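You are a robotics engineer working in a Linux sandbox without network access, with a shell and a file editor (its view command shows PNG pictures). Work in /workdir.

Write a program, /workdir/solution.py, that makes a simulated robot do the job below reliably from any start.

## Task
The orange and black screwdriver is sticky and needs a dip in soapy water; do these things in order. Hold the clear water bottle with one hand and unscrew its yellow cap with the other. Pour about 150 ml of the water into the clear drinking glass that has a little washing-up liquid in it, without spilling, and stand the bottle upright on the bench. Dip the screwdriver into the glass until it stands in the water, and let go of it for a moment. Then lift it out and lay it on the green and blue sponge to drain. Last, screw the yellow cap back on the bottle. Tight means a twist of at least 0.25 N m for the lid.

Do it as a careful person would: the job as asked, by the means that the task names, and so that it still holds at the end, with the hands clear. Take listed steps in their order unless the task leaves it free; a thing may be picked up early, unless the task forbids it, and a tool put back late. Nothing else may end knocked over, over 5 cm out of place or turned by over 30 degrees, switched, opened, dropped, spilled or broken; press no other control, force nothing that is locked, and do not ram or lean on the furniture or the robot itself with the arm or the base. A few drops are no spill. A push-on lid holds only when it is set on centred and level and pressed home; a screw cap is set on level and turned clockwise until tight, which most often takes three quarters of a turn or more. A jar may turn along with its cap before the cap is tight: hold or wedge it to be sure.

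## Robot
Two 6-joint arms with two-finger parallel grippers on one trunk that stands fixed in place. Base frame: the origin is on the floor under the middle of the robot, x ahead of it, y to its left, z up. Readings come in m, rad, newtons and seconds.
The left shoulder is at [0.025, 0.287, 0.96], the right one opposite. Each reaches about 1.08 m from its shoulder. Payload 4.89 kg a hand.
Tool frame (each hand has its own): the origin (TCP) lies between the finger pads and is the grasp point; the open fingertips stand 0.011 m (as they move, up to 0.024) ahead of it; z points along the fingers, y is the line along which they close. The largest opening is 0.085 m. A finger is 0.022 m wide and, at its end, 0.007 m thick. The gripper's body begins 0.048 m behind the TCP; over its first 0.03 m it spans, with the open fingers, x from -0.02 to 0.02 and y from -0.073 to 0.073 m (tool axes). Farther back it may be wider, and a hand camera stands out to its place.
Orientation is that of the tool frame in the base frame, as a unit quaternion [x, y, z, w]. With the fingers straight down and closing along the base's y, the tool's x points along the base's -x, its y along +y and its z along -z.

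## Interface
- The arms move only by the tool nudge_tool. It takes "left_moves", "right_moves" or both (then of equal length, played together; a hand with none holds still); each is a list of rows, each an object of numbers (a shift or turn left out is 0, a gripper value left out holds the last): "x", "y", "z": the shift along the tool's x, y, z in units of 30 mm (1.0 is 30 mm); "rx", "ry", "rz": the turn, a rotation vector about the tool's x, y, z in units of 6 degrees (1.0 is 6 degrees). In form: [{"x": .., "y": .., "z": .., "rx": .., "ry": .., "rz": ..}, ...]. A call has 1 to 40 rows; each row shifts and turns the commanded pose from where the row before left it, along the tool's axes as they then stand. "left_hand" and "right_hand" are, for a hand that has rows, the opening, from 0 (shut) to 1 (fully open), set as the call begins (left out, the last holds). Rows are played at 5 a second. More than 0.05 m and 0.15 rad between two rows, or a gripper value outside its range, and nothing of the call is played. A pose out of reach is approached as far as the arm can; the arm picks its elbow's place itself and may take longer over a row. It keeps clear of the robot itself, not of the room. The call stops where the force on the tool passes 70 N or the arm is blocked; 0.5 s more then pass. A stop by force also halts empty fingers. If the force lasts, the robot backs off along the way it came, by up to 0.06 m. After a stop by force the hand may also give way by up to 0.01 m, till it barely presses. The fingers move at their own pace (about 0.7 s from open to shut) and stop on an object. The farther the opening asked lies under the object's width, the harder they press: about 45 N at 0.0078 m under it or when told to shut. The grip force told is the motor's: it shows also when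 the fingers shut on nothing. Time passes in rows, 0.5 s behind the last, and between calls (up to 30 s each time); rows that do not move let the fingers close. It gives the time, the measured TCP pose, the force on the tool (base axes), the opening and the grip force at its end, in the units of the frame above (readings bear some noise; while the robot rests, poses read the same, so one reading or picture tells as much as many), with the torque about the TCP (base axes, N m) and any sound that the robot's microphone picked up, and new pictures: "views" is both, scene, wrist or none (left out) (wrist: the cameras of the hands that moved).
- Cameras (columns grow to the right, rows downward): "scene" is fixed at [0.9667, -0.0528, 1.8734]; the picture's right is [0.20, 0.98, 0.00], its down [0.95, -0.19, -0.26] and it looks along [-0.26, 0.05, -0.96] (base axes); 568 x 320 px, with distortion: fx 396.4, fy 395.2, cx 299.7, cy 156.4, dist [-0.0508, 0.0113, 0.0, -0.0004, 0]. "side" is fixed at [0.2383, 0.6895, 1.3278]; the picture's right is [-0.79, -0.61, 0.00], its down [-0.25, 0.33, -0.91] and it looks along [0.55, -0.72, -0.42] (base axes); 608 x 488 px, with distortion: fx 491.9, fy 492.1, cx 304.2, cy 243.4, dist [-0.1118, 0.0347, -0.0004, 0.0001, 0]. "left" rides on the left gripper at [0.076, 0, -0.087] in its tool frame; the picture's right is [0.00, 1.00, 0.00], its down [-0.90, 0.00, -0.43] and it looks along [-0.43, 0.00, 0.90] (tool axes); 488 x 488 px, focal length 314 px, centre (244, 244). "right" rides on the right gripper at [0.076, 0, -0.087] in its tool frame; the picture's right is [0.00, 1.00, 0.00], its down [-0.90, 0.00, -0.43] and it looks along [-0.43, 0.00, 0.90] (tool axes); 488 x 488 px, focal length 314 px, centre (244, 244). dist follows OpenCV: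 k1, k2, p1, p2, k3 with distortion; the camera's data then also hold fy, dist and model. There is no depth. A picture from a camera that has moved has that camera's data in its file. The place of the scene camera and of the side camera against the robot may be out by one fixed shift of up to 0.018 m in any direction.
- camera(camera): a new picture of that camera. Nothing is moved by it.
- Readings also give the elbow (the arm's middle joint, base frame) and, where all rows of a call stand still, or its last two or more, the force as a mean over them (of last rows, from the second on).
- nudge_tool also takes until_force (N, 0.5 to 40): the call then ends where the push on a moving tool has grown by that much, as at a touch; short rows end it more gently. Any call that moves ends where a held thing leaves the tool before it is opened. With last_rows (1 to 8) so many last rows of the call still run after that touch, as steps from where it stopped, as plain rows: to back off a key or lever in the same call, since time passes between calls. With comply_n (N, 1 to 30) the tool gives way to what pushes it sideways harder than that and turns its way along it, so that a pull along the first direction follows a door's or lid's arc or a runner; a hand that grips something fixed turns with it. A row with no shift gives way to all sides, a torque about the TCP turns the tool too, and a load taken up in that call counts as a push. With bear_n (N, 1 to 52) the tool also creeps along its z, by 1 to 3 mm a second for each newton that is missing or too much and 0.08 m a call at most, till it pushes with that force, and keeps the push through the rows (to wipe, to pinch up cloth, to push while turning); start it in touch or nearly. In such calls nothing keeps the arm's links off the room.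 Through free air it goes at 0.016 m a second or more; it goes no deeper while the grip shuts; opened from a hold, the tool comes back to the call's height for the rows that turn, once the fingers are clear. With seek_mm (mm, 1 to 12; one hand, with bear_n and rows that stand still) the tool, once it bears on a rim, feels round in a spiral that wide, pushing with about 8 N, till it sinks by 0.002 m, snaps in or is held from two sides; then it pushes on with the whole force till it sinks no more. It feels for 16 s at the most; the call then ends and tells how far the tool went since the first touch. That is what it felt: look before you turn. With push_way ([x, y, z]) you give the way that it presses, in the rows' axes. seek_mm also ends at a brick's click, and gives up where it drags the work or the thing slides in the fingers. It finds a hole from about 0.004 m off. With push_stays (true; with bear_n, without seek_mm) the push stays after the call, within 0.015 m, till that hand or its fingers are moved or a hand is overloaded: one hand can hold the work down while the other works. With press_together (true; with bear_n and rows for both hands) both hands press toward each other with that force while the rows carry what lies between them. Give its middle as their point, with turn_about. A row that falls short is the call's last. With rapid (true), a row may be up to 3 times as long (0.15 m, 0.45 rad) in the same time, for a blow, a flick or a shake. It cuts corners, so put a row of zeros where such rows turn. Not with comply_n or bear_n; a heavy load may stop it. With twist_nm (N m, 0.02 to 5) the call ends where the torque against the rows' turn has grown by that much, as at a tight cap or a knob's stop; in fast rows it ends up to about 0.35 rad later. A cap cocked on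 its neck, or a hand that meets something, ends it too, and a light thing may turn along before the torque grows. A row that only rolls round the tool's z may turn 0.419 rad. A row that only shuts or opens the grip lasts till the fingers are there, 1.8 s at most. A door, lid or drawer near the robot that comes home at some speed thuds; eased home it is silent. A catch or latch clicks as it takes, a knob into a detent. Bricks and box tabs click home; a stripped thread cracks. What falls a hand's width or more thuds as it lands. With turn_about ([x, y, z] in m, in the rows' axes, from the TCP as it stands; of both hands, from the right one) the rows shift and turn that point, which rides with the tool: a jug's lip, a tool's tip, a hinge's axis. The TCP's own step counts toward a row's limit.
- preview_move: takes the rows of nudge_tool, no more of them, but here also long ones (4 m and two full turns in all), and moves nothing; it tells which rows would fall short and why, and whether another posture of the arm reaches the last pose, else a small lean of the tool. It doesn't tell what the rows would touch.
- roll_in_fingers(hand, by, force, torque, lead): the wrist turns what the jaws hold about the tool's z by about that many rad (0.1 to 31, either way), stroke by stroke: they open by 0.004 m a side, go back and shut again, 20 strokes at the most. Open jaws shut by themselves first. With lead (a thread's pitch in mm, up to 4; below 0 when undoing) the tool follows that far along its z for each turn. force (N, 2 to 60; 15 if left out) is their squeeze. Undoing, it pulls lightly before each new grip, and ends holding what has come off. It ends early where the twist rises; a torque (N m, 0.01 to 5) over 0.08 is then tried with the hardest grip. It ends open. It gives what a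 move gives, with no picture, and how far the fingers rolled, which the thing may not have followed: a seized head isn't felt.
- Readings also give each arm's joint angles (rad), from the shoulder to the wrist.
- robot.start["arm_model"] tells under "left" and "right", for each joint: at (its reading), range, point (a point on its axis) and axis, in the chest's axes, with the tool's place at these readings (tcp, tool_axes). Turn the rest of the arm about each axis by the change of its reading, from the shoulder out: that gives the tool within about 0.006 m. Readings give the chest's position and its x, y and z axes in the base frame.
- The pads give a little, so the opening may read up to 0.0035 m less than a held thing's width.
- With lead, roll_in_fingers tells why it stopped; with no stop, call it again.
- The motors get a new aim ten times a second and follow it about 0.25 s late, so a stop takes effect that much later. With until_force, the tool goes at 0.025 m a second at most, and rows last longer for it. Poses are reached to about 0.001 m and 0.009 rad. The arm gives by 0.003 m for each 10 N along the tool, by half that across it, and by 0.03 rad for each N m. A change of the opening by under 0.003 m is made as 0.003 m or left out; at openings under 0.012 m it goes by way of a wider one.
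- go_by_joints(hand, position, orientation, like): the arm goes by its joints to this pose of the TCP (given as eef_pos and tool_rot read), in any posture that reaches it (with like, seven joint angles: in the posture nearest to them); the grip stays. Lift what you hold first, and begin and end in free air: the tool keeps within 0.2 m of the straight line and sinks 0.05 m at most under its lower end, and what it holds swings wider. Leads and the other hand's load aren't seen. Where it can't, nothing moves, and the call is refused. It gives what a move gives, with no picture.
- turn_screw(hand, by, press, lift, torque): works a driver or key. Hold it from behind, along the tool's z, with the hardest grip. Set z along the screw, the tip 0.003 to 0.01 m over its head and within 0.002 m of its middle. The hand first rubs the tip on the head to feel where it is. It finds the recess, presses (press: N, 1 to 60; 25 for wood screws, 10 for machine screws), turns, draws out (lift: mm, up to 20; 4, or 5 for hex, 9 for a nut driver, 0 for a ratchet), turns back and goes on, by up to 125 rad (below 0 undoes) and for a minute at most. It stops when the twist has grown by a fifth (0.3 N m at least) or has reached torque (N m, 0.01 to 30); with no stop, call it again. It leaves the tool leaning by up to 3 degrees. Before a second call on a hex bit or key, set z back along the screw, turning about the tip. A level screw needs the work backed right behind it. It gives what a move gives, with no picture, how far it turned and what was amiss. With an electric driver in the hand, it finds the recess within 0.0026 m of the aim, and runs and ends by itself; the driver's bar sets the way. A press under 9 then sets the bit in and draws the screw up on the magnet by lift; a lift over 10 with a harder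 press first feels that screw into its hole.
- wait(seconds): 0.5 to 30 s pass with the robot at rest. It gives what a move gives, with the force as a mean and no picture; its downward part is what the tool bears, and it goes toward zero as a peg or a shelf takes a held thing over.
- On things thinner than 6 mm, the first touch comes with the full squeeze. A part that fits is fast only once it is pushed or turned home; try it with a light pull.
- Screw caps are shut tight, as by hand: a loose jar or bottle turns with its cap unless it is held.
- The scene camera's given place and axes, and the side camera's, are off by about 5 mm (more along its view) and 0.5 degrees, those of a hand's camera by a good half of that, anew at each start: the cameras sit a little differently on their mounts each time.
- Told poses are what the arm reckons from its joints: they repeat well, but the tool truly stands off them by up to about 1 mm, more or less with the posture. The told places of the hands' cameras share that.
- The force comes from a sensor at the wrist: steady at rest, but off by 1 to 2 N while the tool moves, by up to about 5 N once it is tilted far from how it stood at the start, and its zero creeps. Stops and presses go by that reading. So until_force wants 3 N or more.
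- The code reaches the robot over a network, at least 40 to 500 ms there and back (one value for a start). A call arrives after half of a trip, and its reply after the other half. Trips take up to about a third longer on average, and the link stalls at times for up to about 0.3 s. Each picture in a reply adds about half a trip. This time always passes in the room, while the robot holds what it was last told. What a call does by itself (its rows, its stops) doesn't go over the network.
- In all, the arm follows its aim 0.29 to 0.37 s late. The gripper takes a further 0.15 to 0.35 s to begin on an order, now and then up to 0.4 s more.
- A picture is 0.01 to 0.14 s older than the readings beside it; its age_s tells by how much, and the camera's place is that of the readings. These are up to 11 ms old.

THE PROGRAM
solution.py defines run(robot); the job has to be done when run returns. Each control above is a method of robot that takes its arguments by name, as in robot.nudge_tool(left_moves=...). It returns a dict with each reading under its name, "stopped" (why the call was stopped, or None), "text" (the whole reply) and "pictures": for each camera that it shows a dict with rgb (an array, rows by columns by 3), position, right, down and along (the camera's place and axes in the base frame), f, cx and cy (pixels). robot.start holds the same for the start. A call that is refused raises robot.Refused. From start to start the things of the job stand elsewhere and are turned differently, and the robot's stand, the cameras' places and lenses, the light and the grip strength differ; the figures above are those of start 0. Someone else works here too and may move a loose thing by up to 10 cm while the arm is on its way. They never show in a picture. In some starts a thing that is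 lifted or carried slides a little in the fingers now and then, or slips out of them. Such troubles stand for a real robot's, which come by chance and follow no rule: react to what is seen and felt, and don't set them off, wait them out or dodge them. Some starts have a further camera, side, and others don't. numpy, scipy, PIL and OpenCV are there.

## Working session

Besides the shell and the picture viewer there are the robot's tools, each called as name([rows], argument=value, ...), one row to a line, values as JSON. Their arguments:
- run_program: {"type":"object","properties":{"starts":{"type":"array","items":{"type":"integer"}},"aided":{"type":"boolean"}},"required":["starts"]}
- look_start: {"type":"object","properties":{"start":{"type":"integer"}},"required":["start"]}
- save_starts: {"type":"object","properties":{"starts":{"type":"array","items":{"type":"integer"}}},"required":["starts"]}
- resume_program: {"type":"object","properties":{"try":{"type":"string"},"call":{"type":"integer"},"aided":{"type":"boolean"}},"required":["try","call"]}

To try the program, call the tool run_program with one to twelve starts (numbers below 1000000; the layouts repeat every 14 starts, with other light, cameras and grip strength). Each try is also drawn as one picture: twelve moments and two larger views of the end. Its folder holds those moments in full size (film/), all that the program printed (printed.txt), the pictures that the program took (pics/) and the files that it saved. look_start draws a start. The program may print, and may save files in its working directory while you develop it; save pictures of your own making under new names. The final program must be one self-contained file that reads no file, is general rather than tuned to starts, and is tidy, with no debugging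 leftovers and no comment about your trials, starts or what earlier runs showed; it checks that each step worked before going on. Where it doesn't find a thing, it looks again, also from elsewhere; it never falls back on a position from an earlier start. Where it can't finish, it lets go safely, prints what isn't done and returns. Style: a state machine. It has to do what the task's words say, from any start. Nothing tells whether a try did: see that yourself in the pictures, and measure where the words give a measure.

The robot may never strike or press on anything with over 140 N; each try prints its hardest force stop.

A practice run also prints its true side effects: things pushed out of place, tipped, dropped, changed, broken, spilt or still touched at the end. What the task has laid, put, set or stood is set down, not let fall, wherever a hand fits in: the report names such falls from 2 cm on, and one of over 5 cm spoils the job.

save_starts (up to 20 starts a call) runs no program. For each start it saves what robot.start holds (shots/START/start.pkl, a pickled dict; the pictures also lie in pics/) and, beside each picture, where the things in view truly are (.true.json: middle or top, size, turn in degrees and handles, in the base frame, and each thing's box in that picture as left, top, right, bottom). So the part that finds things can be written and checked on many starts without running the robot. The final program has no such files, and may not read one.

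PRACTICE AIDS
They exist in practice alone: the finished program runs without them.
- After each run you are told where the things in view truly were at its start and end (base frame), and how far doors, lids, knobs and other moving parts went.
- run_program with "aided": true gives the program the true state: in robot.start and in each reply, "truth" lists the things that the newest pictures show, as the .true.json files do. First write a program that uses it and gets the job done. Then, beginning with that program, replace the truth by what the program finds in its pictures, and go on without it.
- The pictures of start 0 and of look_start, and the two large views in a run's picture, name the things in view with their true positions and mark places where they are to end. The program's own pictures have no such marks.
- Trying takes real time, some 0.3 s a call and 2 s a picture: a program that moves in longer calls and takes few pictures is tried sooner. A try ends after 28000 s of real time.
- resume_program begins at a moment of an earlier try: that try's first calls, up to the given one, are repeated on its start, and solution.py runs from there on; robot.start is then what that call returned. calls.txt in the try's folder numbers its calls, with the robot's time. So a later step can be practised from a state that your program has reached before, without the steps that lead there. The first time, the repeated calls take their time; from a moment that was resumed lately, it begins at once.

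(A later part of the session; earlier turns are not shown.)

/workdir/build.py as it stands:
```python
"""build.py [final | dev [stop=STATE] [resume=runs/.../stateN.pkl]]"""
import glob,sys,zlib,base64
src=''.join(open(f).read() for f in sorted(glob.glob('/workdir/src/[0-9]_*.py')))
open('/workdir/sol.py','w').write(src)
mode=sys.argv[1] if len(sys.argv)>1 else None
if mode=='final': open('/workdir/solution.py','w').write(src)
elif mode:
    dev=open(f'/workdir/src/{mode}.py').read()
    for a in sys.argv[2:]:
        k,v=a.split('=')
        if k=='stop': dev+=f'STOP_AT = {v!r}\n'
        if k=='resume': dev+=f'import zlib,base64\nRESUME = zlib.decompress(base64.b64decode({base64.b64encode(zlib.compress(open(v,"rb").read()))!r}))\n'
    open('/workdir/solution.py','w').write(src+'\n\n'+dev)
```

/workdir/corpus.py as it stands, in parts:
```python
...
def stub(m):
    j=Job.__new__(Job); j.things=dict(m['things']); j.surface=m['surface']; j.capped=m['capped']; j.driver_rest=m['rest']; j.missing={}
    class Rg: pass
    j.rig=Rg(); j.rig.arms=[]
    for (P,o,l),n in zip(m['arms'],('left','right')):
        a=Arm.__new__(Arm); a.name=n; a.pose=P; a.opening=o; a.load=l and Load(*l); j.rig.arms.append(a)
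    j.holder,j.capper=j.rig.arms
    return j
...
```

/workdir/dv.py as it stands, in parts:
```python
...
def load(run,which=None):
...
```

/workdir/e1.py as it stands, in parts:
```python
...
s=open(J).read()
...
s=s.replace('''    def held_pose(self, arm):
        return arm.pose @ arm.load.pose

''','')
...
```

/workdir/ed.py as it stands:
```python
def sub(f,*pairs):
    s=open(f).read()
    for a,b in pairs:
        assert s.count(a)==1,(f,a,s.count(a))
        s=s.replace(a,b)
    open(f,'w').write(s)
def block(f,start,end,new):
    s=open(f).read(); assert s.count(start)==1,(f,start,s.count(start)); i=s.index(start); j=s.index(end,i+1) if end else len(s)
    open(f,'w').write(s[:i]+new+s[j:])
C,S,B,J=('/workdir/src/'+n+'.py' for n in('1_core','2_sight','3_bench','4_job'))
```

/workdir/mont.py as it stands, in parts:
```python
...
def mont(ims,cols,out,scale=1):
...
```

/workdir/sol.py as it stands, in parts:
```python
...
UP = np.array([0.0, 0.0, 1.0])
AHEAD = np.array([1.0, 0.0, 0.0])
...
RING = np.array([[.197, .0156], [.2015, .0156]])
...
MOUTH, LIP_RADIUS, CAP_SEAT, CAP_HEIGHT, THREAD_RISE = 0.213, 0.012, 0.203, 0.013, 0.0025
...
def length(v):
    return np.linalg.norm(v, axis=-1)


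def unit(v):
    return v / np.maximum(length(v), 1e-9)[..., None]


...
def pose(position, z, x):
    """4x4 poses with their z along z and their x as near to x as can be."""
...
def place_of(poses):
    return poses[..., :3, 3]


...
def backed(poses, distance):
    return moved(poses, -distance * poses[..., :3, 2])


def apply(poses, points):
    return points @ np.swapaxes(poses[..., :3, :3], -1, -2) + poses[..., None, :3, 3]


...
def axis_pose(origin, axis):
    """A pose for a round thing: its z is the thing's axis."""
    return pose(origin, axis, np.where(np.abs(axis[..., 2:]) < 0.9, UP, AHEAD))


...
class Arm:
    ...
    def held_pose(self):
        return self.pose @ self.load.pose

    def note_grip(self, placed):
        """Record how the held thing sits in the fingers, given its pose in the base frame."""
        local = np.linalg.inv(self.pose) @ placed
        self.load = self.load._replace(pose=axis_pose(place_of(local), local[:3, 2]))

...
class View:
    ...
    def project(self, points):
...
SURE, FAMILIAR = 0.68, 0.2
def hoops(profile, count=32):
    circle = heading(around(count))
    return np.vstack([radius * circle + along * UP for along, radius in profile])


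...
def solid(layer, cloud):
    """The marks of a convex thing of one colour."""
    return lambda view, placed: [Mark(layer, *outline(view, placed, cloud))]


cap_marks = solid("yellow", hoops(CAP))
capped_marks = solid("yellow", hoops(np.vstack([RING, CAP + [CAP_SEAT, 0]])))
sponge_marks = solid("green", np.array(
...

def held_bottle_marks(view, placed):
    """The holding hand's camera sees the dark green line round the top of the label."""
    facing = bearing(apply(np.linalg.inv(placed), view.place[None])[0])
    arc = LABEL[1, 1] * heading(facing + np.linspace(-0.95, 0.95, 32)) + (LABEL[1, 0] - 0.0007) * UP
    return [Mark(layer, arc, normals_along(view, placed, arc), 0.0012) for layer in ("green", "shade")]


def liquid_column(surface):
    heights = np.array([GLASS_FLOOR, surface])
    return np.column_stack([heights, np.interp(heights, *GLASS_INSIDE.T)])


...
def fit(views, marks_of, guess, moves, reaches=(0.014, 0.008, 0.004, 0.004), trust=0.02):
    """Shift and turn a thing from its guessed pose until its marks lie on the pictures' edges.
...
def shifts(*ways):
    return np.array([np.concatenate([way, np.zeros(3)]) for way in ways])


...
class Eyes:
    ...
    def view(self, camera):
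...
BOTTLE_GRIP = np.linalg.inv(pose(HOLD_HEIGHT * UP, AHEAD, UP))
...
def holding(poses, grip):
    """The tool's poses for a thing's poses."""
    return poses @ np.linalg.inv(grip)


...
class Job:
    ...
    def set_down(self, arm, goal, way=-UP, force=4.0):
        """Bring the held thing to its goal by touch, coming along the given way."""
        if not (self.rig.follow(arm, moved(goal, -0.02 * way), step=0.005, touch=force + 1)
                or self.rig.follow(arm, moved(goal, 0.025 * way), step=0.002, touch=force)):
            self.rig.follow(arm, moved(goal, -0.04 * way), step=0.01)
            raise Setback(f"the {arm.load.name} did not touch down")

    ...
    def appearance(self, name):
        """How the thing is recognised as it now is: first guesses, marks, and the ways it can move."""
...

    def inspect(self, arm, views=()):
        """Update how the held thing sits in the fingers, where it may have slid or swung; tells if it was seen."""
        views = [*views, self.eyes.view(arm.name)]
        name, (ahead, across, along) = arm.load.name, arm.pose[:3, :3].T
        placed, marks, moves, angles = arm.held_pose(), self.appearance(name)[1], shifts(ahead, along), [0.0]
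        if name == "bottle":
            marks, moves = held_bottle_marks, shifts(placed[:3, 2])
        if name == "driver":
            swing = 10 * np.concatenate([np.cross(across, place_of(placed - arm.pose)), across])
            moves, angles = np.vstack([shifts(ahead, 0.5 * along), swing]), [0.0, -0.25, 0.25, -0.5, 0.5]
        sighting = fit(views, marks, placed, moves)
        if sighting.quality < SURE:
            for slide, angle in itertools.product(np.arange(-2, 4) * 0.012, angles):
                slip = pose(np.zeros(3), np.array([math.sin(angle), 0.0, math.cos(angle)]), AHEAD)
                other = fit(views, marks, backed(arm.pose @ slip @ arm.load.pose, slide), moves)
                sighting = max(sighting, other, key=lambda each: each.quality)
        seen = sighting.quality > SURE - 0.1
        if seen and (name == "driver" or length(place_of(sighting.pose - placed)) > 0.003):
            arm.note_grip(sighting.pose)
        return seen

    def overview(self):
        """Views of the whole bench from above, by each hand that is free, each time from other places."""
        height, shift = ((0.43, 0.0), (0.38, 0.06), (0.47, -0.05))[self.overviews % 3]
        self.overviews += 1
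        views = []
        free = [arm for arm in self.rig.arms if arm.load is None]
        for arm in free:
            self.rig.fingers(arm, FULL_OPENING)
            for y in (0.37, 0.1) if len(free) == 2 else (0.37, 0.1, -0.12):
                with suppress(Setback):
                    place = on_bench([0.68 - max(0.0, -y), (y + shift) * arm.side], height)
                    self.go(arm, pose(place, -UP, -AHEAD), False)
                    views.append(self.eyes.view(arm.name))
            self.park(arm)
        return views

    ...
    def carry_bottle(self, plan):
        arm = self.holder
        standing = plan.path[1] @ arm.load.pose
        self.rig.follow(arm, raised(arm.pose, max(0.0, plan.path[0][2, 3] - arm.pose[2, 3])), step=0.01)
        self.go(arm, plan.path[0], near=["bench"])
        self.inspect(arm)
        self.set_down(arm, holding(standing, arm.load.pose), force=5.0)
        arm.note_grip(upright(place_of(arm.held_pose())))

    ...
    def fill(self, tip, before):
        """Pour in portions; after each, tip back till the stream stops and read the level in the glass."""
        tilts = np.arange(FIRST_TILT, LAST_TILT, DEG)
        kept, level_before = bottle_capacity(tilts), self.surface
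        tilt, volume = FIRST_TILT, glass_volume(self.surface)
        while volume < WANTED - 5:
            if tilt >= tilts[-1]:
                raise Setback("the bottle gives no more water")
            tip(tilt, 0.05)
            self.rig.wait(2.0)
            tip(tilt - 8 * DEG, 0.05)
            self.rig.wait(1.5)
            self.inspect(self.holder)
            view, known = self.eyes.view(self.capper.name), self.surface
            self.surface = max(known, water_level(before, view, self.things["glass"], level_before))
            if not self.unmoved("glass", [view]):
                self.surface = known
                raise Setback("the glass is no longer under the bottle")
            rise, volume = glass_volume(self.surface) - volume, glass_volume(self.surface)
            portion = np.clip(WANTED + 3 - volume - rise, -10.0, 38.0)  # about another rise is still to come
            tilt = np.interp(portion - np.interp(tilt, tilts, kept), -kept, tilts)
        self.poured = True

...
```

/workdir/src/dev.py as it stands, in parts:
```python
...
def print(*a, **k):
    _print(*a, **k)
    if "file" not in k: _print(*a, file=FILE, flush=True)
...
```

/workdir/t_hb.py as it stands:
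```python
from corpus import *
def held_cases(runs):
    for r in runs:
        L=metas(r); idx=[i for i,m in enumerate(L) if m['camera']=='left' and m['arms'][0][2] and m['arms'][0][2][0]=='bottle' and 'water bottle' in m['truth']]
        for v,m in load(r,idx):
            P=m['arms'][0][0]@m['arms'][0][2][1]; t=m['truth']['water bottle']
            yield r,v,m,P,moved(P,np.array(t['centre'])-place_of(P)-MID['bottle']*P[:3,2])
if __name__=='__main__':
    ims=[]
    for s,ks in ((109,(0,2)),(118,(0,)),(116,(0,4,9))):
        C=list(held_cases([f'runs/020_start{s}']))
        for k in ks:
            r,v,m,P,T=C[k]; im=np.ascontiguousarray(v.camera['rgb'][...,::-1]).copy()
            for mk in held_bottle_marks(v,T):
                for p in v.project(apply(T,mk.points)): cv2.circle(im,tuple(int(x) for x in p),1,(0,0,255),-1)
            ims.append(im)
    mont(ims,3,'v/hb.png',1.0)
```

View /workdir/v/a.png

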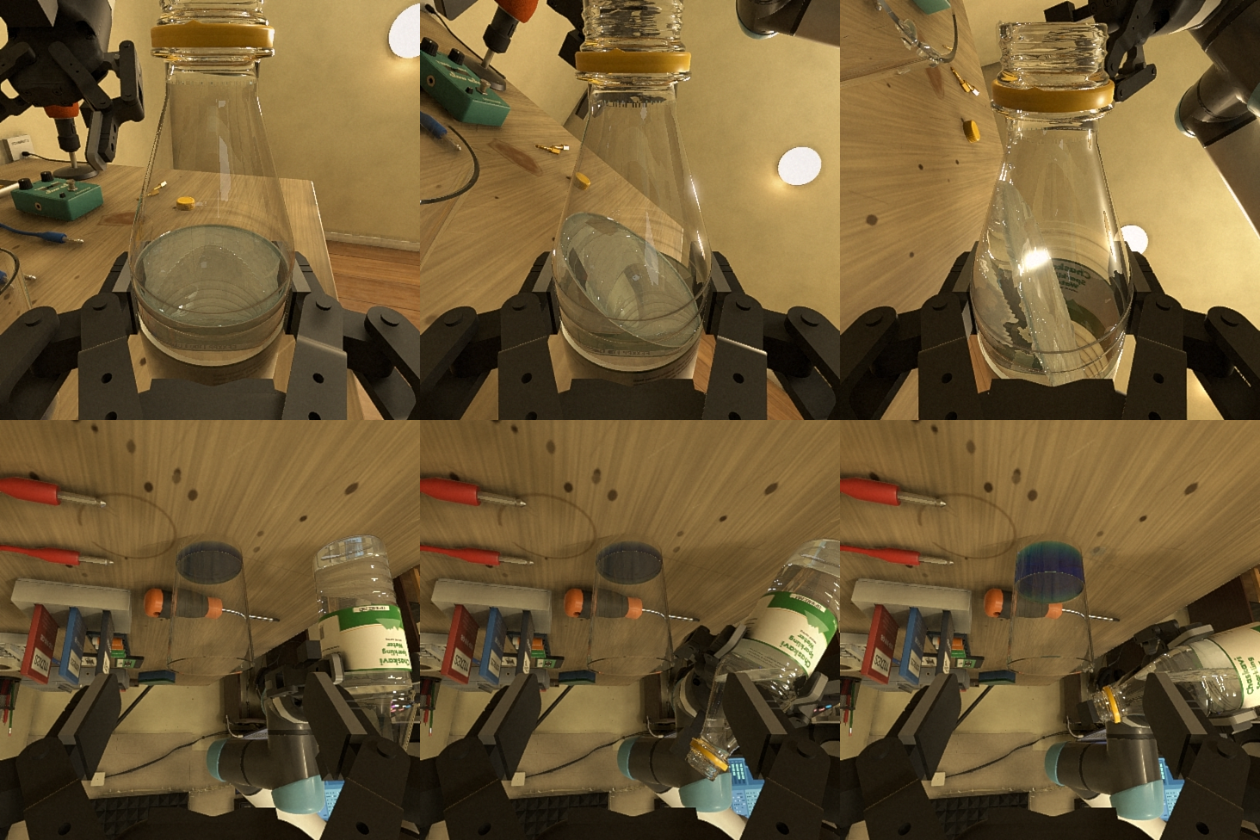

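```bash
cd /workdir && python3 - <<'EOF'
from ed import *
block(S,'def held_bottle_marks','def liquid_column','')
sub(S,('''capped_marks = solid(''','''held_ring_marks = solid("yellow", hoops(RING))
capped_marks = solid('''))
block(J,'    def inspect(self, arm, views=()):','    def overview','''    def inspect(self, arm, views=()):
        """Update how the held thing sits in the fingers, where it may have slid or swung; tells if it was seen.

        The bottle's ring lies just outside the picture and comes into it when the bottle slides down.
        """
        views = [*views, self.eyes.view(arm.name)]
        name, placed, (ahead, across, along) = arm.load.name, arm.held_pose(), arm.pose[:3, :3].T
        swing = 10 * np.concatenate([np.cross(across, place_of(placed - arm.pose)), across])
        marks, moves, angles = {
            "cap": (cap_marks, shifts(ahead, along), [0.0]),
            "bottle": (held_ring_marks, np.vstack([shifts(placed[:3, 2]), swing]), [0.0]),
            "driver": (driver_marks, np.vstack([shifts(ahead, 0.5 * along), swing]), [0.0, -0.25, 0.25, -0.5, 0.5]),
        }[name]
        sighting = fit(views, marks, placed, moves)
        if sighting.quality < SURE + 0.1:
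            for slide, angle in itertools.product(np.arange(-2, 5) * 0.01, angles):
                slip = pose(np.zeros(3), np.array([math.sin(angle), 0.0, math.cos(angle)]), AHEAD)
                other = fit(views, marks, backed(arm.pose @ slip @ arm.load.pose, slide), moves)
                sighting = max(sighting, other, key=lambda each: each.quality)
        seen = sighting.quality > SURE - 0.1
        if seen and (name != "cap" or length(place_of(sighting.pose - placed)) > 0.003):
            arm.note_grip(sighting.pose)
        return seen

''')
EOF
python3 build.py && cat > t_hb4.py <<'EOF'
from t_hb import *
import sol
from multiprocessing import Pool
def work(r):
    out=[]
    for n,(r,v,m,P,T) in enumerate(list(held_cases([r]))):
        j=stub(m); a=j.holder; c=apply(np.linalg.inv(a.pose),np.array([m['truth']['water bottle']['centre']]))[0]; slide=(0.0115-c[0])*1000
        a.load=a.load._replace(pose=BOTTLE_GRIP)
        class E: view=lambda s,c:v
        Q=[]; f0=fit
        def spy(*x,**k): s=f0(*x,**k); Q.append(s.quality); return s
        sol.fit=spy
        j.eyes=E(); ok=j.inspect(a); sol.fit=f0; G=a.load.pose; e=(place_of(G)+.1065*G[:3,2]-c)*1000
        out.append((int(r[-3:]),m['i'],slide,ok,max(Q),e[0],e[2],math.degrees(math.asin(G[2,2]))))
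    return out
if __name__=='__main__':
    a=np.array(sum(Pool(4).map(work,sorted(glob.glob('runs/02[01]_*'))),[]))
    np.set_printoptions(precision=2); b=a[a[:,2]<8]; print(len(b),'no slide: q',np.sort(b[:,4])[-6:]); print(a[a[:,2]>=8][::2])
EOF
OMP_NUM_THREADS=1 python3 t_hb4.py
```

```text
343 no slide: q [0.53 0.56 0.58 0.58 0.59 0.6 ]
[[109.    14.    24.22   1.     0.88  -4.17  -4.83   6.8 ]
 [109.    18.    23.21   1.     0.66  -1.37  -4.04  12.19]
 [109.    22.    23.11   1.     0.65  -1.61  -3.43  11.61]
 [109.    26.    23.92   1.     0.63  -0.8   -3.92  11.67]
 [109.    30.    26.7    1.     0.95  -1.25  -2.4    2.63]
 [109.    34.    26.15   1.     0.94  -1.8   -1.81   2.62]
 [109.    38.    25.78   1.     0.94  -2.17  -2.18   2.65]
 [120.    14.    16.1    1.     0.91  -1.18   3.27  -1.72]
 [120.    17.    21.69   1.     0.97  -0.22   2.36  -2.12]
 [120.    21.    21.25   1.     0.92  -0.68   2.2   -2.1 ]
 [120.    25.    20.63   1.     0.92  -1.35   2.25  -2.13]
 [120.    29.    26.82   1.     0.9   -5.57   7.29   9.04]
 [120.    33.    27.18   1.     0.8   -5.21   7.87   9.02]
 [120.    37.    27.05   1.     0.88  -2.19   9.98  -0.2 ]
 [120.    42.    23.12   0.     0.48  23.12  15.77   0.  ]]
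```

```bash
cd /workdir && cat > t.py <<'EOF'
from t_hb import *
ims=[];ims2=[]
for r,idx in (('runs/020_start109',[14,22,34]),('runs/021_start120',[14,29,42])):
  for v,m in load(r,idx):
    j=stub(m); a=j.holder; a.load=a.load._replace(pose=BOTTLE_GRIP)
    class E: view=lambda s,c:v
    j.eyes=E(); j.inspect(a); P=a.held_pose()
    im=np.ascontiguousarray(v.camera['rgb'][...,::-1]).copy(); y=cv2.cvtColor((v.layers['yellow']*255).astype(np.uint8),cv2.COLOR_GRAY2BGR)
    for mk in held_ring_marks(v,P):
        for p in v.project(apply(P,mk.points)): cv2.circle(y,tuple(int(round(x)) for x in p),1,(0,0,255),-1)
    ims.append(im[:170,140:360]); ims2.append(y[:170,140:360])
mont(ims+ims2,6,'v/a.png',1.1)
EOF
python3 t.py
```

```text
(no output)
```

View /workdir/v/a.png

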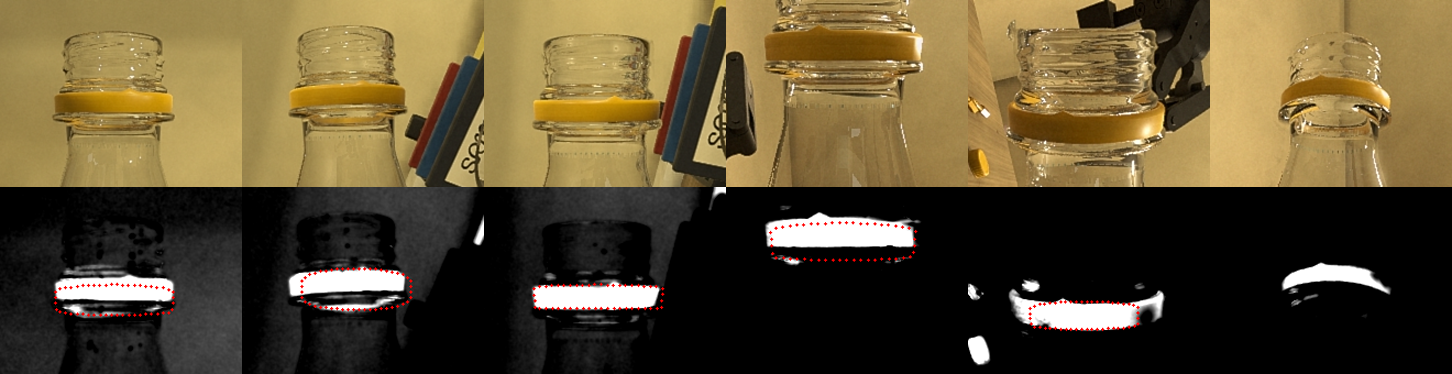

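```bash
cd /workdir && python3 - <<'EOF'
from ed import *
sub(S,('''held_ring_marks = solid("yellow", hoops(RING))
''',''),
('''def liquid_column(surface):''','''def held_ring(view, thickness):
    """Where the foot of the yellow band round the held bottle's neck is, by the holding hand's camera.

    The band lies across the top of the picture: its width gives the distance, its ends the direction.
    """
    yellow = ndimage.binary_opening(view.layers["yellow"][:view.size[1] // 2] > 0.7, np.ones((7, 3)))
    labels, count = ndimage.label(cv2.morphologyEx(yellow.astype(np.uint8), cv2.MORPH_CLOSE, np.ones((1, 15))))
    for label in range(1, count + 1):
        rows, columns = np.nonzero(labels == label)
        width, middle = np.ptp(columns) + 1, (columns.min() + columns.max()) / 2
        depth = RING[0, 1] * math.hypot(1, 2 * view.camera["f"] / width)
        feet = [rows[columns == round(middle + side * 0.46 * width)].max(initial=0) for side in (-1, 1)]
        local = depth * np.array([middle - view.camera["cx"], np.mean(feet) - view.camera["cy"], 0]) / view.camera["f"]
        mean_thickness = len(rows) / width * depth / view.camera["f"]
        if 0.05 < depth < 0.115 and abs(local[0]) < 0.007 and mean_thickness < 1.6 * thickness:
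            return view.place + (local + depth * UP) @ view.axes
    return None


def liquid_column(surface):'''))
block(J,'    def inspect(self, arm, views=()):','    def overview','''    def inspect(self, arm, views=()):
        """Update how the held cap or screwdriver sits in the fingers, where it may have slid or swung."""
        views = [*views, self.eyes.view(arm.name)]
        name, placed, (ahead, across, along) = arm.load.name, arm.held_pose(), arm.pose[:3, :3].T
        marks, moves, angles = self.appearance(name)[1], shifts(ahead, along), [0.0]
        if name == "driver":
            swing = 10 * np.concatenate([np.cross(across, place_of(placed - arm.pose)), across])
            moves, angles = np.vstack([shifts(ahead, 0.5 * along), swing]), [0.0, -0.25, 0.25, -0.5, 0.5]
        sighting = fit(views, marks, placed, moves)
        if sighting.quality < SURE:
            for slide, angle in itertools.product(np.arange(-2, 3) * 0.013, angles):
                slip = pose(np.zeros(3), np.array([math.sin(angle), 0.0, math.cos(angle)]), AHEAD)
                other = fit(views, marks, backed(arm.pose @ slip @ arm.load.pose, slide), moves)
                sighting = max(sighting, other, key=lambda each: each.quality)
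        seen = sighting.quality > SURE - 0.1
        if seen and (name == "driver" or length(place_of(sighting.pose - placed)) > 0.003):
            arm.note_grip(sighting.pose)
        return seen

    def inspect_bottle(self):
        """Update how the bottle sits in the fingers: its axis runs from between them through its neck."""
        arm = self.holder
        ring = held_ring(self.eyes.view(arm.name), np.ptp(RING[:, 0]) + self.capped * CAP_HEIGHT)
        if ring is not None:
            neck = apply(np.linalg.inv(arm.pose), ring[None])[0] * [1.0, 0.0, 1.0]
            if length(neck - apply(arm.load.pose, RING[:1, :1] * UP)[0]) > 0.005:
                arm.load = arm.load._replace(pose=axis_pose(neck - RING[0, 0] * unit(neck), unit(neck)))

''')
sub(J,('''        self.inspect(arm)
        self.set_down(arm, holding(standing''','''        self.inspect_bottle()
        self.set_down(arm, holding(standing'''),
('''        self.inspect(arm)

        def tip''','''        self.inspect_bottle()

        def tip'''),
('self.inspect(self.holder)','self.inspect_bottle()'))
EOF
python3 build.py && cat > t_hb4.py <<'EOF'
from t_hb import *
from multiprocessing import Pool
def work(r):
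    out=[]
    for n,(r,v,m,P,T) in enumerate(list(held_cases([r]))):
        A=m['arms'][0][0]; t=m['truth']['water bottle']; c=apply(np.linalg.inv(A),np.array([t['centre']]))[0]; slide=(0.2015-HOLD_H-0.095-c[0])*1000
        g=held_ring(v,0.0045+m['capped']*.013); q=np.full(3,np.nan) if g is None else apply(np.linalg.inv(A),g[None])[0]
        d=q-c; out.append((int(r[-3:]),m['i'],slide,*(q*1000),length(d)*1000-90.5,math.degrees(math.atan2(d[2],d[0])),t['tilt'],math.degrees(math.acos(A[2,0]))))
    return out
HOLD_H=float(sys.argv[1])
if __name__=='__main__':
    a=np.array(sum(Pool(4).map(work,sys.argv[2:]),[]))
    np.set_printoptions(precision=1); b=a[a[:,2]<8]; print(len(b),'no slide: seen',np.isfinite(b[:,3]).sum()); print(a[a[:,2]>=8][::2]); b=b[np.isfinite(b[:,3])]
    if len(b): print('min',b.min(0),'\nmean',b.mean(0),'\nmax',b.max(0))
EOF
OMP_NUM_THREADS=1 python3 t_hb4.py 0.095 runs/02[01]_*
```

```text
343 no slide: seen 0
[[109.   14.   24.2  76.1  -0.1  13.4  -1.3   4.7   1.    0.2]
 [109.   18.   23.2  77.6  -2.9  16.1  -0.6   6.2  60.   61.8]
 [109.   22.   23.1  77.7  -2.9  16.1  -0.5   6.7  68.   70.3]
 [109.   26.   23.9  77.7  -2.8  17.1   0.3   7.   72.   73.8]
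 [109.   30.   26.7  74.7  -0.8   6.5  -0.5   2.3  77.   77.3]
 [109.   34.   26.1  74.6  -0.8   6.4  -1.1   2.6  79.   79.4]
 [109.   38.   25.8  74.6  -0.8   6.4  -1.5   2.4  79.   79.2]
 [120.   14.   16.1  86.8  -0.8  -4.7   0.9  -0.7   6.    0.2]
 [120.   17.   21.7  81.2  -1.7  10.3   1.8   8.1  62.   62.2]
 [120.   21.   21.2  82.    0.8  -2.5   1.2   0.1  70.   70.5]
 [120.   25.   20.6  81.5   0.7  -3.4   0.2  -0.5  74.   74.1]
 [120.   29.   26.8  73.    0.7 -11.8  -1.9  -4.1  78.   77.7]
 [120.   33.   27.2  73.4   0.7 -11.7  -1.3  -3.6  81.   80.6]
 [120.   37.   27.1  73.4   1.3  -6.6  -1.4   2.2  82.   81.4]
 [120.   42.   23.1   nan   nan   nan   nan   nan  20.    2.3]]
```

```bash
cd /workdir && wc -l src/* && cat ed.py build.py fk.sh && cat src/1_core.py
```

```text
  370 src/1_core.py
  448 src/2_sight.py
  243 src/3_bench.py
  775 src/4_job.py
  105 src/dev.py
 1941 total
def sub(f,*pairs):
    s=open(f).read()
    for a,b in pairs:
        assert s.count(a)==1,(f,a,s.count(a))
        s=s.replace(a,b)
    open(f,'w').write(s)
def block(f,start,end,new):
    s=open(f).read(); assert s.count(start)==1,(f,start,s.count(start)); i=s.index(start); j=s.index(end,i+1) if end else len(s)
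    open(f,'w').write(s[:i]+new+s[j:])
C,S,B,J=('/workdir/src/'+n+'.py' for n in('1_core','2_sight','3_bench','4_job'))
"""build.py [final | dev [stop=STATE] [resume=runs/.../stateN.pkl]]"""
import glob,sys,zlib,base64
src=''.join(open(f).read() for f in sorted(glob.glob('/workdir/src/[0-9]_*.py')))
open('/workdir/sol.py','w').write(src)
mode=sys.argv[1] if len(sys.argv)>1 else None
if mode=='final': open('/workdir/solution.py','w').write(src)
elif mode:
    dev=open(f'/workdir/src/{mode}.py').read()
    for a in sys.argv[2:]:
        k,v=a.split('=')
        if k=='stop': dev+=f'STOP_AT = {v!r}\n'
        if k=='resume': dev+=f'import zlib,base64\nRESUME = zlib.decompress(base64.b64decode({base64.b64encode(zlib.compress(open(v,"rb").read()))!r}))\n'
    open('/workdir/solution.py','w').write(src+'\n\n'+dev)
#!/bin/bash
# fk.sh [seed]: dry run of all layouts, only problems and a count
export OMP_NUM_THREADS=1 OPENBLAS_NUM_THREADS=1
P=${1:+-p $1}
for i in 0 1 2 3; do python3 t_fake.py $P $(seq $i 4 13) > v/f$i.txt 2>&1 & done; wait
cat v/f[0-3].txt | grep -c " OK "; cat v/f[0-3].txt | grep -E "FAIL|setback|Error|File" | cut -c1-200
"""Pour water into a glass of soap, dip a screwdriver in it, drain it on a sponge, recap the bottle.

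The file has five parts: geometry, the robot, sight, a model of the bench with a planner on it,
and the state machine that does the job. Lengths are in m, angles in rad, volumes in ml.
"""
import copy
import itertools
import math
from collections import Counter, namedtuple
from contextlib import contextmanager, suppress
from enum import Enum

import cv2
import numpy as np
from scipy import ndimage
from scipy.spatial.transform import Rotation, Slerp

BENCH = 0.75
UP = np.array([0.0, 0.0, 1.0])
AHEAD = np.array([1.0, 0.0, 0.0])
DEG = math.pi / 180
NO_BALLS = np.array([[0.0, 0.0, -9.0, 0.0]])

# The things are round: each is a table of (distance along its axis, radius there).
BOTTLE = np.array([[0, .026], [.008, .032], [.136, .032], [.19, .013], [.193, .017], [.2, .017],
                   [.203, .014], [.213, .0135]])
RING = np.array([[.197, .0156], [.2015, .0156]])
LABEL = np.array([[.061, .031], [.109, .031]])
CAP = np.array([[0, .0158], [.0115, .0157], [.013, .0143]])
HANDLE = np.array([[0, .007], [.003, .0125], [.008, .0157], [.018, .0162], [.05, .0153], [.07, .0139],
                   [.081, .0125], [.095, .0127], [.101, .011], [.104, .007]])
DRIVER = np.vstack([HANDLE, [[.106, .003], [.204, .003]]])
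GLASS_INSIDE = np.array([[.011, .029], [.11, .0335]])
MOUTH, LIP_RADIUS, CAP_SEAT, CAP_HEIGHT, THREAD_RISE = 0.213, 0.012, 0.203, 0.013, 0.0025
DRIVER_LENGTH, HANDLE_RADIUS, DRIVER_BALANCE, LYING_SLOPE = 0.204, 0.016, 0.058, 0.045
HANDLE_BANDS = (0.019, 0.0805)  # the handle is black between these, orange outside
GLASS_RIM, GLASS_RADIUS, GLASS_FLOOR, SOAP_LEVEL = 0.11, 0.035, 0.011, 0.018
SPONGE_SIZE = (0.092, 0.0625, 0.032)
GLASS = np.array([[0, GLASS_RADIUS - 0.003], [GLASS_RIM, GLASS_RADIUS + 0.001]])
PROFILES = {"bottle": BOTTLE, "cap": CAP, "driver": DRIVER, "glass": GLASS}

WANTED, TIGHTENING_TORQUE, LEAST_TURN = 150.0, 0.45, 3.0
FIRST_TILT, LAST_TILT = 45 * DEG, 106 * DEG


class Setback(Exception):
    """A step did not work; the state machine decides what to do next."""


# ---------------------------------------------------------------- geometry

def dot(a, b):
    return np.sum(a * b, axis=-1, keepdims=True)


def length(v):
    return np.linalg.norm(v, axis=-1)


def unit(v):
    return v / np.maximum(length(v), 1e-9)[..., None]


def heading(angle):
    angle = np.asarray(angle, float)
    return np.stack([np.cos(angle), np.sin(angle), np.zeros_like(angle)], axis=-1)


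def bearing(v):
    return np.arctan2(v[..., 1], v[..., 0])


def level(v):
    return v * [1.0, 1.0, 0.0]


def on_bench(xy, height=0.0):
    xy = np.asarray(xy, float)[..., :2]
    return np.concatenate([xy, np.full_like(xy[..., :1], BENCH + height)], axis=-1)


def around(count):
    return np.arange(count) * 2 * math.pi / count


def ramp(value, low, high):
    return np.clip((value - low) / (high - low), 0.0, 1.0)


def pose(position, z, x):
    """4x4 poses with their z along z and their x as near to x as can be."""
    position, z, x = np.broadcast_arrays(position, z, x)
    z = unit(z)
    x = unit(x - dot(x, z) * z)
    poses = np.zeros(z.shape[:-1] + (4, 4))
    poses[..., :3, :] = np.stack([x, np.cross(z, x), z, position], axis=-1)
    poses[..., 3, 3] = 1.0
    return poses


def place_of(poses):
    return poses[..., :3, 3]


def moved(poses, shift):
    return pose(place_of(poses) + shift, poses[..., :3, 2], poses[..., :3, 0])


def raised(poses, height):
    return moved(poses, height * UP)


def backed(poses, distance):
    return moved(poses, -distance * poses[..., :3, 2])


def apply(poses, points):
    return points @ np.swapaxes(poses[..., :3, :3], -1, -2) + poses[..., None, :3, 3]


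def course(*poses):
    """Key poses, for one candidate or for many, stacked into paths."""
    return np.stack(np.broadcast_arrays(*poses), axis=-3)


def strides(poses):
    """The shifts and the turns between successive poses."""
    turns = Rotation.from_matrix(poses[:, :3, :3])
    return length(np.diff(place_of(poses), axis=0)), (turns[:-1].inv() * turns[1:]).magnitude()


def resample(poses, step, turn, ease=1):
    """The path in strides no longer than step and turn, speeding up and down over ease strides."""
    shifts, turns = strides(poses)
    marks = np.concatenate([[0], np.cumsum(np.maximum(shifts / step, turns / turn) + 1e-6)])
    for count in itertools.count(1):
        index = np.arange(count)
        weights = np.minimum(1.0, np.minimum(index + 1, count - index) / ease)
        if weights.sum() >= marks[-1]:
            break
    at = np.minimum(np.concatenate([[0], np.cumsum(weights)]) * marks[-1] / weights.sum(), marks[-1])
    axes = Slerp(marks, Rotation.from_matrix(poses[:, :3, :3]))(at).as_matrix()
    places = np.stack([np.interp(at, marks, column) for column in place_of(poses).T], axis=-1)
    return pose(places, axes[:, :, 2], axes[:, :, 0])


def axis_pose(origin, axis):
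    """A pose for a round thing: its z is the thing's axis."""
    return pose(origin, axis, np.where(np.abs(axis[..., 2:]) < 0.9, UP, AHEAD))


def balls_along(profile, spacing=0.018):
    """Spheres (x, y, z, radius) on the z axis that stand in for a round thing."""
    inset = 0.6 * profile[0, 1]
    span = profile[-1, 0] - inset
    along = inset + np.linspace(0, span, max(1, round(span / spacing)))
    return np.column_stack([0 * along, 0 * along, along, np.interp(along, *profile.T) + 0.002])


def carried(poses, balls):
    places = apply(poses, balls[..., :3])
    return np.concatenate([places, np.broadcast_to(balls[..., 3:], places.shape[:-1] + (1,))], axis=-1)


def gaps_between(balls, others):
    """The gap from each of the spheres to the nearest of the others."""
    a, b = balls[..., :3], others[:, :3]
    squares = dot(a, a) - 2 * a @ b.T + dot(b, b).T
    return (np.sqrt(np.maximum(squares, 0)) - others[:, 3]).min(axis=-1) - balls[..., 3]


# ---------------------------------------------------------------- the robot

UPPER_ARM, FOREARM, WRIST_SIDE, WRIST_LINK, HAND_LENGTH = 0.425, 0.392, 0.134, 0.1, 0.242
FULL_OPENING, FINGERTIP, FINGER_WIDTH = 0.085, 0.023, 0.022
CAMERA_PLACE, CAMERA_TILT = np.array([0.076, 0.0, -0.0875]), math.asin(0.43)
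FIRST_PAD = 27  # among an arm's spheres, the finger pads and the held thing come from here on

Load = namedtuple("Load", "name pose width")  # a held thing, its pose in the tool frame


def hand_balls(opening):
    """Spheres that cover the gripper and its camera, in the tool frame; the pads come last."""
    shut, half = 1 - opening / FULL_OPENING, opening / 2
    knuckle = np.array([0, 0.055 - 0.005 * shut, -0.085 + 0.022 * shut, 0.018])
    finger = np.array([0, half + 0.015, -0.045 + 0.018 * shut, 0.016])
    pads = [[0, half + 0.002, z + 0.012 * shut, 0.01] for z in (-0.014, 0.002)]
    body = [[0, 0, -0.135, .042], [0, 0, -0.095, .04], [0.085, 0, -0.1, .027], [0.055, 0, -0.115, .015],
            [-0.043, 0, -0.1, .024]]
    sides = np.array([knuckle, (knuckle + finger) / 2, finger, *pads])
    return np.vstack([body, np.stack([sides, sides * [1, -1, 1, 1]], axis=1).reshape(-1, 4)])


class Arm:
    """Kinematics, shape and latest readings of one arm.

    Each tool pose has two wrist postures: the plain one suits work from above, the flipped one
    keeps the wrist high when the hand is level.
    """

    def __init__(self, name, start):
        model = start["arm_model"][name]
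        self.name = name
        self.side = 1.0 if name == "left" else -1.0
        self.base = np.add(start["chest position"], model["point"][0])
        self.limits = np.delete(np.array(model["range"]), 2, axis=0)
        self.load = None
        self.read(start)

    def read(self, reply):
        axes = Rotation.from_quat(reply[self.name + "_tool_rot"]).as_matrix()
        self.pose = pose(np.array(reply[self.name + "_eef_pos"]), axes[:, 2], axes[:, 0])
        self.joints = np.delete(reply[self.name + "_joint angles"], 2)
        self.flipped = bool(self.joints[4] < 0)
        self.opening = reply[self.name + "_grip_width"]
        self.force = np.array(reply[self.name + "_wrist_force"])

    def holds(self, name):
        return self.load is not None and self.load.name == name

    def held_pose(self):
        return self.pose @ self.load.pose

    def note_grip(self, placed):
        """Record how the held thing sits in the fingers, given its pose in the base frame."""
        local = np.linalg.inv(self.pose) @ placed
        self.load = self.load._replace(pose=axis_pose(place_of(local), local[:3, 2]))

    def home(self, flipped):
        """A pose well above the bench on the arm's own side."""
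        place = np.array([0.62 if flipped else 0.52, 0.44 * self.side, 1.17])
        return pose(place, AHEAD - 0.5 * UP, UP) if flipped else pose(place, -UP, -AHEAD)

    def _plane(self, swing):
        return heading(-self.side * swing), heading(-self.side * (swing + math.pi / 2))

    def solve(self, poses, flipped):
        """Joint angles for the poses, NaN where they are out of reach."""
        x, y, z = (poses[..., :3, i] for i in range(3))
        wrist = place_of(poses) - HAND_LENGTH * z - self.base
        sign = -1.0 if flipped else 1.0
        with np.errstate(invalid="ignore"):
            swing = -self.side * bearing(wrist) - np.arcsin(WRIST_SIDE / length(level(wrist)))
            out, inward = self._plane(swing)
            pitch = np.arctan2(-sign * dot(z, out)[..., 0], -sign * z[..., 2])
            link = np.cos(pitch)[..., None] * out - np.sin(pitch)[..., None] * UP
            end = wrist - WRIST_LINK * link
            far, high = dot(end, out)[..., 0], end[..., 2]
            elbow = np.arccos((far ** 2 + high ** 2 - UPPER_ARM ** 2 - FOREARM ** 2) / (2 * UPPER_ARM * FOREARM))
            shoulder = np.arctan2(far, high) - np.arctan2(FOREARM * np.sin(elbow), UPPER_ARM + FOREARM * np.cos(elbow))
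            middle = self.limits[3].mean()
            bend = (shoulder + elbow - pitch - middle + math.pi) % (2 * math.pi) + middle - math.pi
            yaw = sign * np.arccos(np.clip(dot(z, inward)[..., 0], -1, 1))
            roll = np.arctan2(-self.side * dot(y, link), -dot(x, link))[..., 0]
        return np.stack([swing, shoulder, elbow, bend, yaw, roll], axis=-1)

    def frames(self, joints):
        """The tool's poses, and spheres that cover the links and the wrist."""
        _, shoulder, elbow, bend, yaw, roll = (joints[..., i, None] for i in range(6))
        out, inward = self._plane(joints[..., 0])
        pitch = shoulder + elbow - bend
        knee = self.base + UPPER_ARM * (np.sin(shoulder) * out + np.cos(shoulder) * UP)
        end = knee + FOREARM * (np.sin(shoulder + elbow) * out + np.cos(shoulder + elbow) * UP)
        link = np.cos(pitch) * out - np.sin(pitch) * UP
        z = np.cos(yaw) * inward - np.sin(yaw) * (np.sin(pitch) * out + np.cos(pitch) * UP)
        x = self.side * np.sin(roll) * np.cross(z, link) - np.cos(roll) * link
        corner = end + WRIST_SIDE * inward
        wrist = corner + WRIST_LINK * link
        places = ([self.base + part * (knee - self.base) + WRIST_SIDE * inward for part in (0.4, 0.7, 1.0)]
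                  + [knee + part * (end - knee) for part in (0, 0.2, 0.37, 0.54, 0.7, 0.85, 1.0)]
                  + [end + 0.065 * inward, corner - 0.015 * link, corner + 0.045 * link,
                     wrist - 0.015 * z, wrist + 0.03 * z, wrist + 0.07 * z])
        radii = np.array([.06, .06, .075, .068, .05, .047, .047, .047, .047, .058, .045, .05, .045, .05, .045, .043])
        places = np.stack(places, axis=-2)
        balls = np.concatenate([places, np.broadcast_to(radii[:, None], places.shape[:-1] + (1,))], axis=-1)
        return pose(wrist + HAND_LENGTH * z, z, x), balls

    def balls(self, joints, opening, load):
        """Spheres for links, wrist, hand and held thing, in this order."""
        tool, links = self.frames(joints)
        parts = [links, carried(tool, hand_balls(opening))]
        if load is not None:
            parts.append(carried(tool @ load.pose, balls_along(PROFILES[load.name])))
        return np.concatenate(parts, axis=-2)

    def balls_now(self):
        return self.balls(self.joints, self.opening, self.load)

    def freedom(self, joints):
        """How far the joints are from their ends and from singular postures, scaled like a gap."""
        to_ends = np.minimum(joints - self.limits[:, 0], self.limits[:, 1] - joints).min(axis=-1)
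        return np.minimum.reduce([0.15 * (to_ends - 0.03), 0.1 * (joints[..., 2] - 0.2),
                                  0.1 * (np.abs(np.sin(joints[..., 4])) - 0.15)])


class Dropped(Setback):
    """A held thing has left the fingers."""

    def __init__(self, name):
        super().__init__(f"the {name} slipped out of the fingers")
        self.name = name


class Rig:
    """The robot's controls, in terms of poses."""

    def __init__(self, robot):
        self.robot = robot
        self.left, self.right = self.arms = Arm("left", robot.start), Arm("right", robot.start)

    def other(self, arm):
        return self.left if arm is self.right else self.right

    def call(self, control, **arguments):
        try:
            reply = getattr(self.robot, control)(**arguments)
        except self.robot.Refused as refusal:
            raise Setback(f"{control} was refused: {refusal}") from refusal
        for arm in self.arms:
            arm.read(reply)
        for arm in self.arms:
            if arm.load is not None and arm.opening < 0.6 * arm.load.width:
                name, arm.load = arm.load.name, None
                raise Dropped(name)
        return reply

    def follow(self, arm, poses, step=0.035, turn=0.12, touch=None):
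        """Move through the poses. With touch (N), stop at that push and tell whether it came."""
        path = np.concatenate([arm.pose[None], np.reshape(poses, (-1, 4, 4))])
        path = resample(path, step, turn, ease=1 if touch else 3)[1:]
        options = {"until_force": touch} if touch else {}
        while len(path):
            batch, path = path[:38], path[38:]
            stops = resample(np.stack([arm.pose, batch[0]]), 0.045, 0.14)[:-1]
            steps = np.concatenate([stops, batch])
            steps = np.linalg.inv(steps[:-1]) @ steps[1:]
            numbers = np.hstack([place_of(steps) / 0.03, Rotation.from_matrix(steps[:, :3, :3]).as_rotvec() / (6 * DEG)])
            rows = [dict(zip(("x", "y", "z", "rx", "ry", "rz"), row)) for row in numbers.round(5).tolist()]
            reply = self.call("nudge_tool", **{arm.name + "_moves": rows}, **options)
            if reply["stopped"] and touch:
                return True
            shift, twist = strides(np.stack([arm.pose, batch[-1]]))
            if reply["stopped"] or shift[0] > 0.012 or twist[0] > 0.06:
                raise Setback(f"the {arm.name} hand fell short ({reply['stopped'] or 'out of reach'})")
        return False

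    def fingers(self, arm, opening):
        self.call("nudge_tool", **{arm.name + "_moves": [{"x": 0}], arm.name + "_hand": min(1.0, opening / FULL_OPENING)})

    def release(self, arm, opening):
        arm.load = None
        self.fingers(arm, opening)
        if arm.opening < opening - 0.008:
            self.wait(1.0)

    def wait(self, seconds):
        self.call("wait", seconds=seconds)

    def change_posture(self, arm, flipped):
        goal = arm.home(flipped)
        self.call("go_by_joints", hand=arm.name, position=place_of(goal).tolist(),
                  orientation=Rotation.from_matrix(goal[:3, :3]).as_quat().tolist(),
                  like=np.insert(arm.solve(goal, flipped), 2, 0.0).tolist())
        if arm.flipped != flipped:
            raise Setback(f"the {arm.name} wrist did not change its posture")

    def picture(self, camera):
        return self.robot.camera(camera=camera)["pictures"][camera]
```

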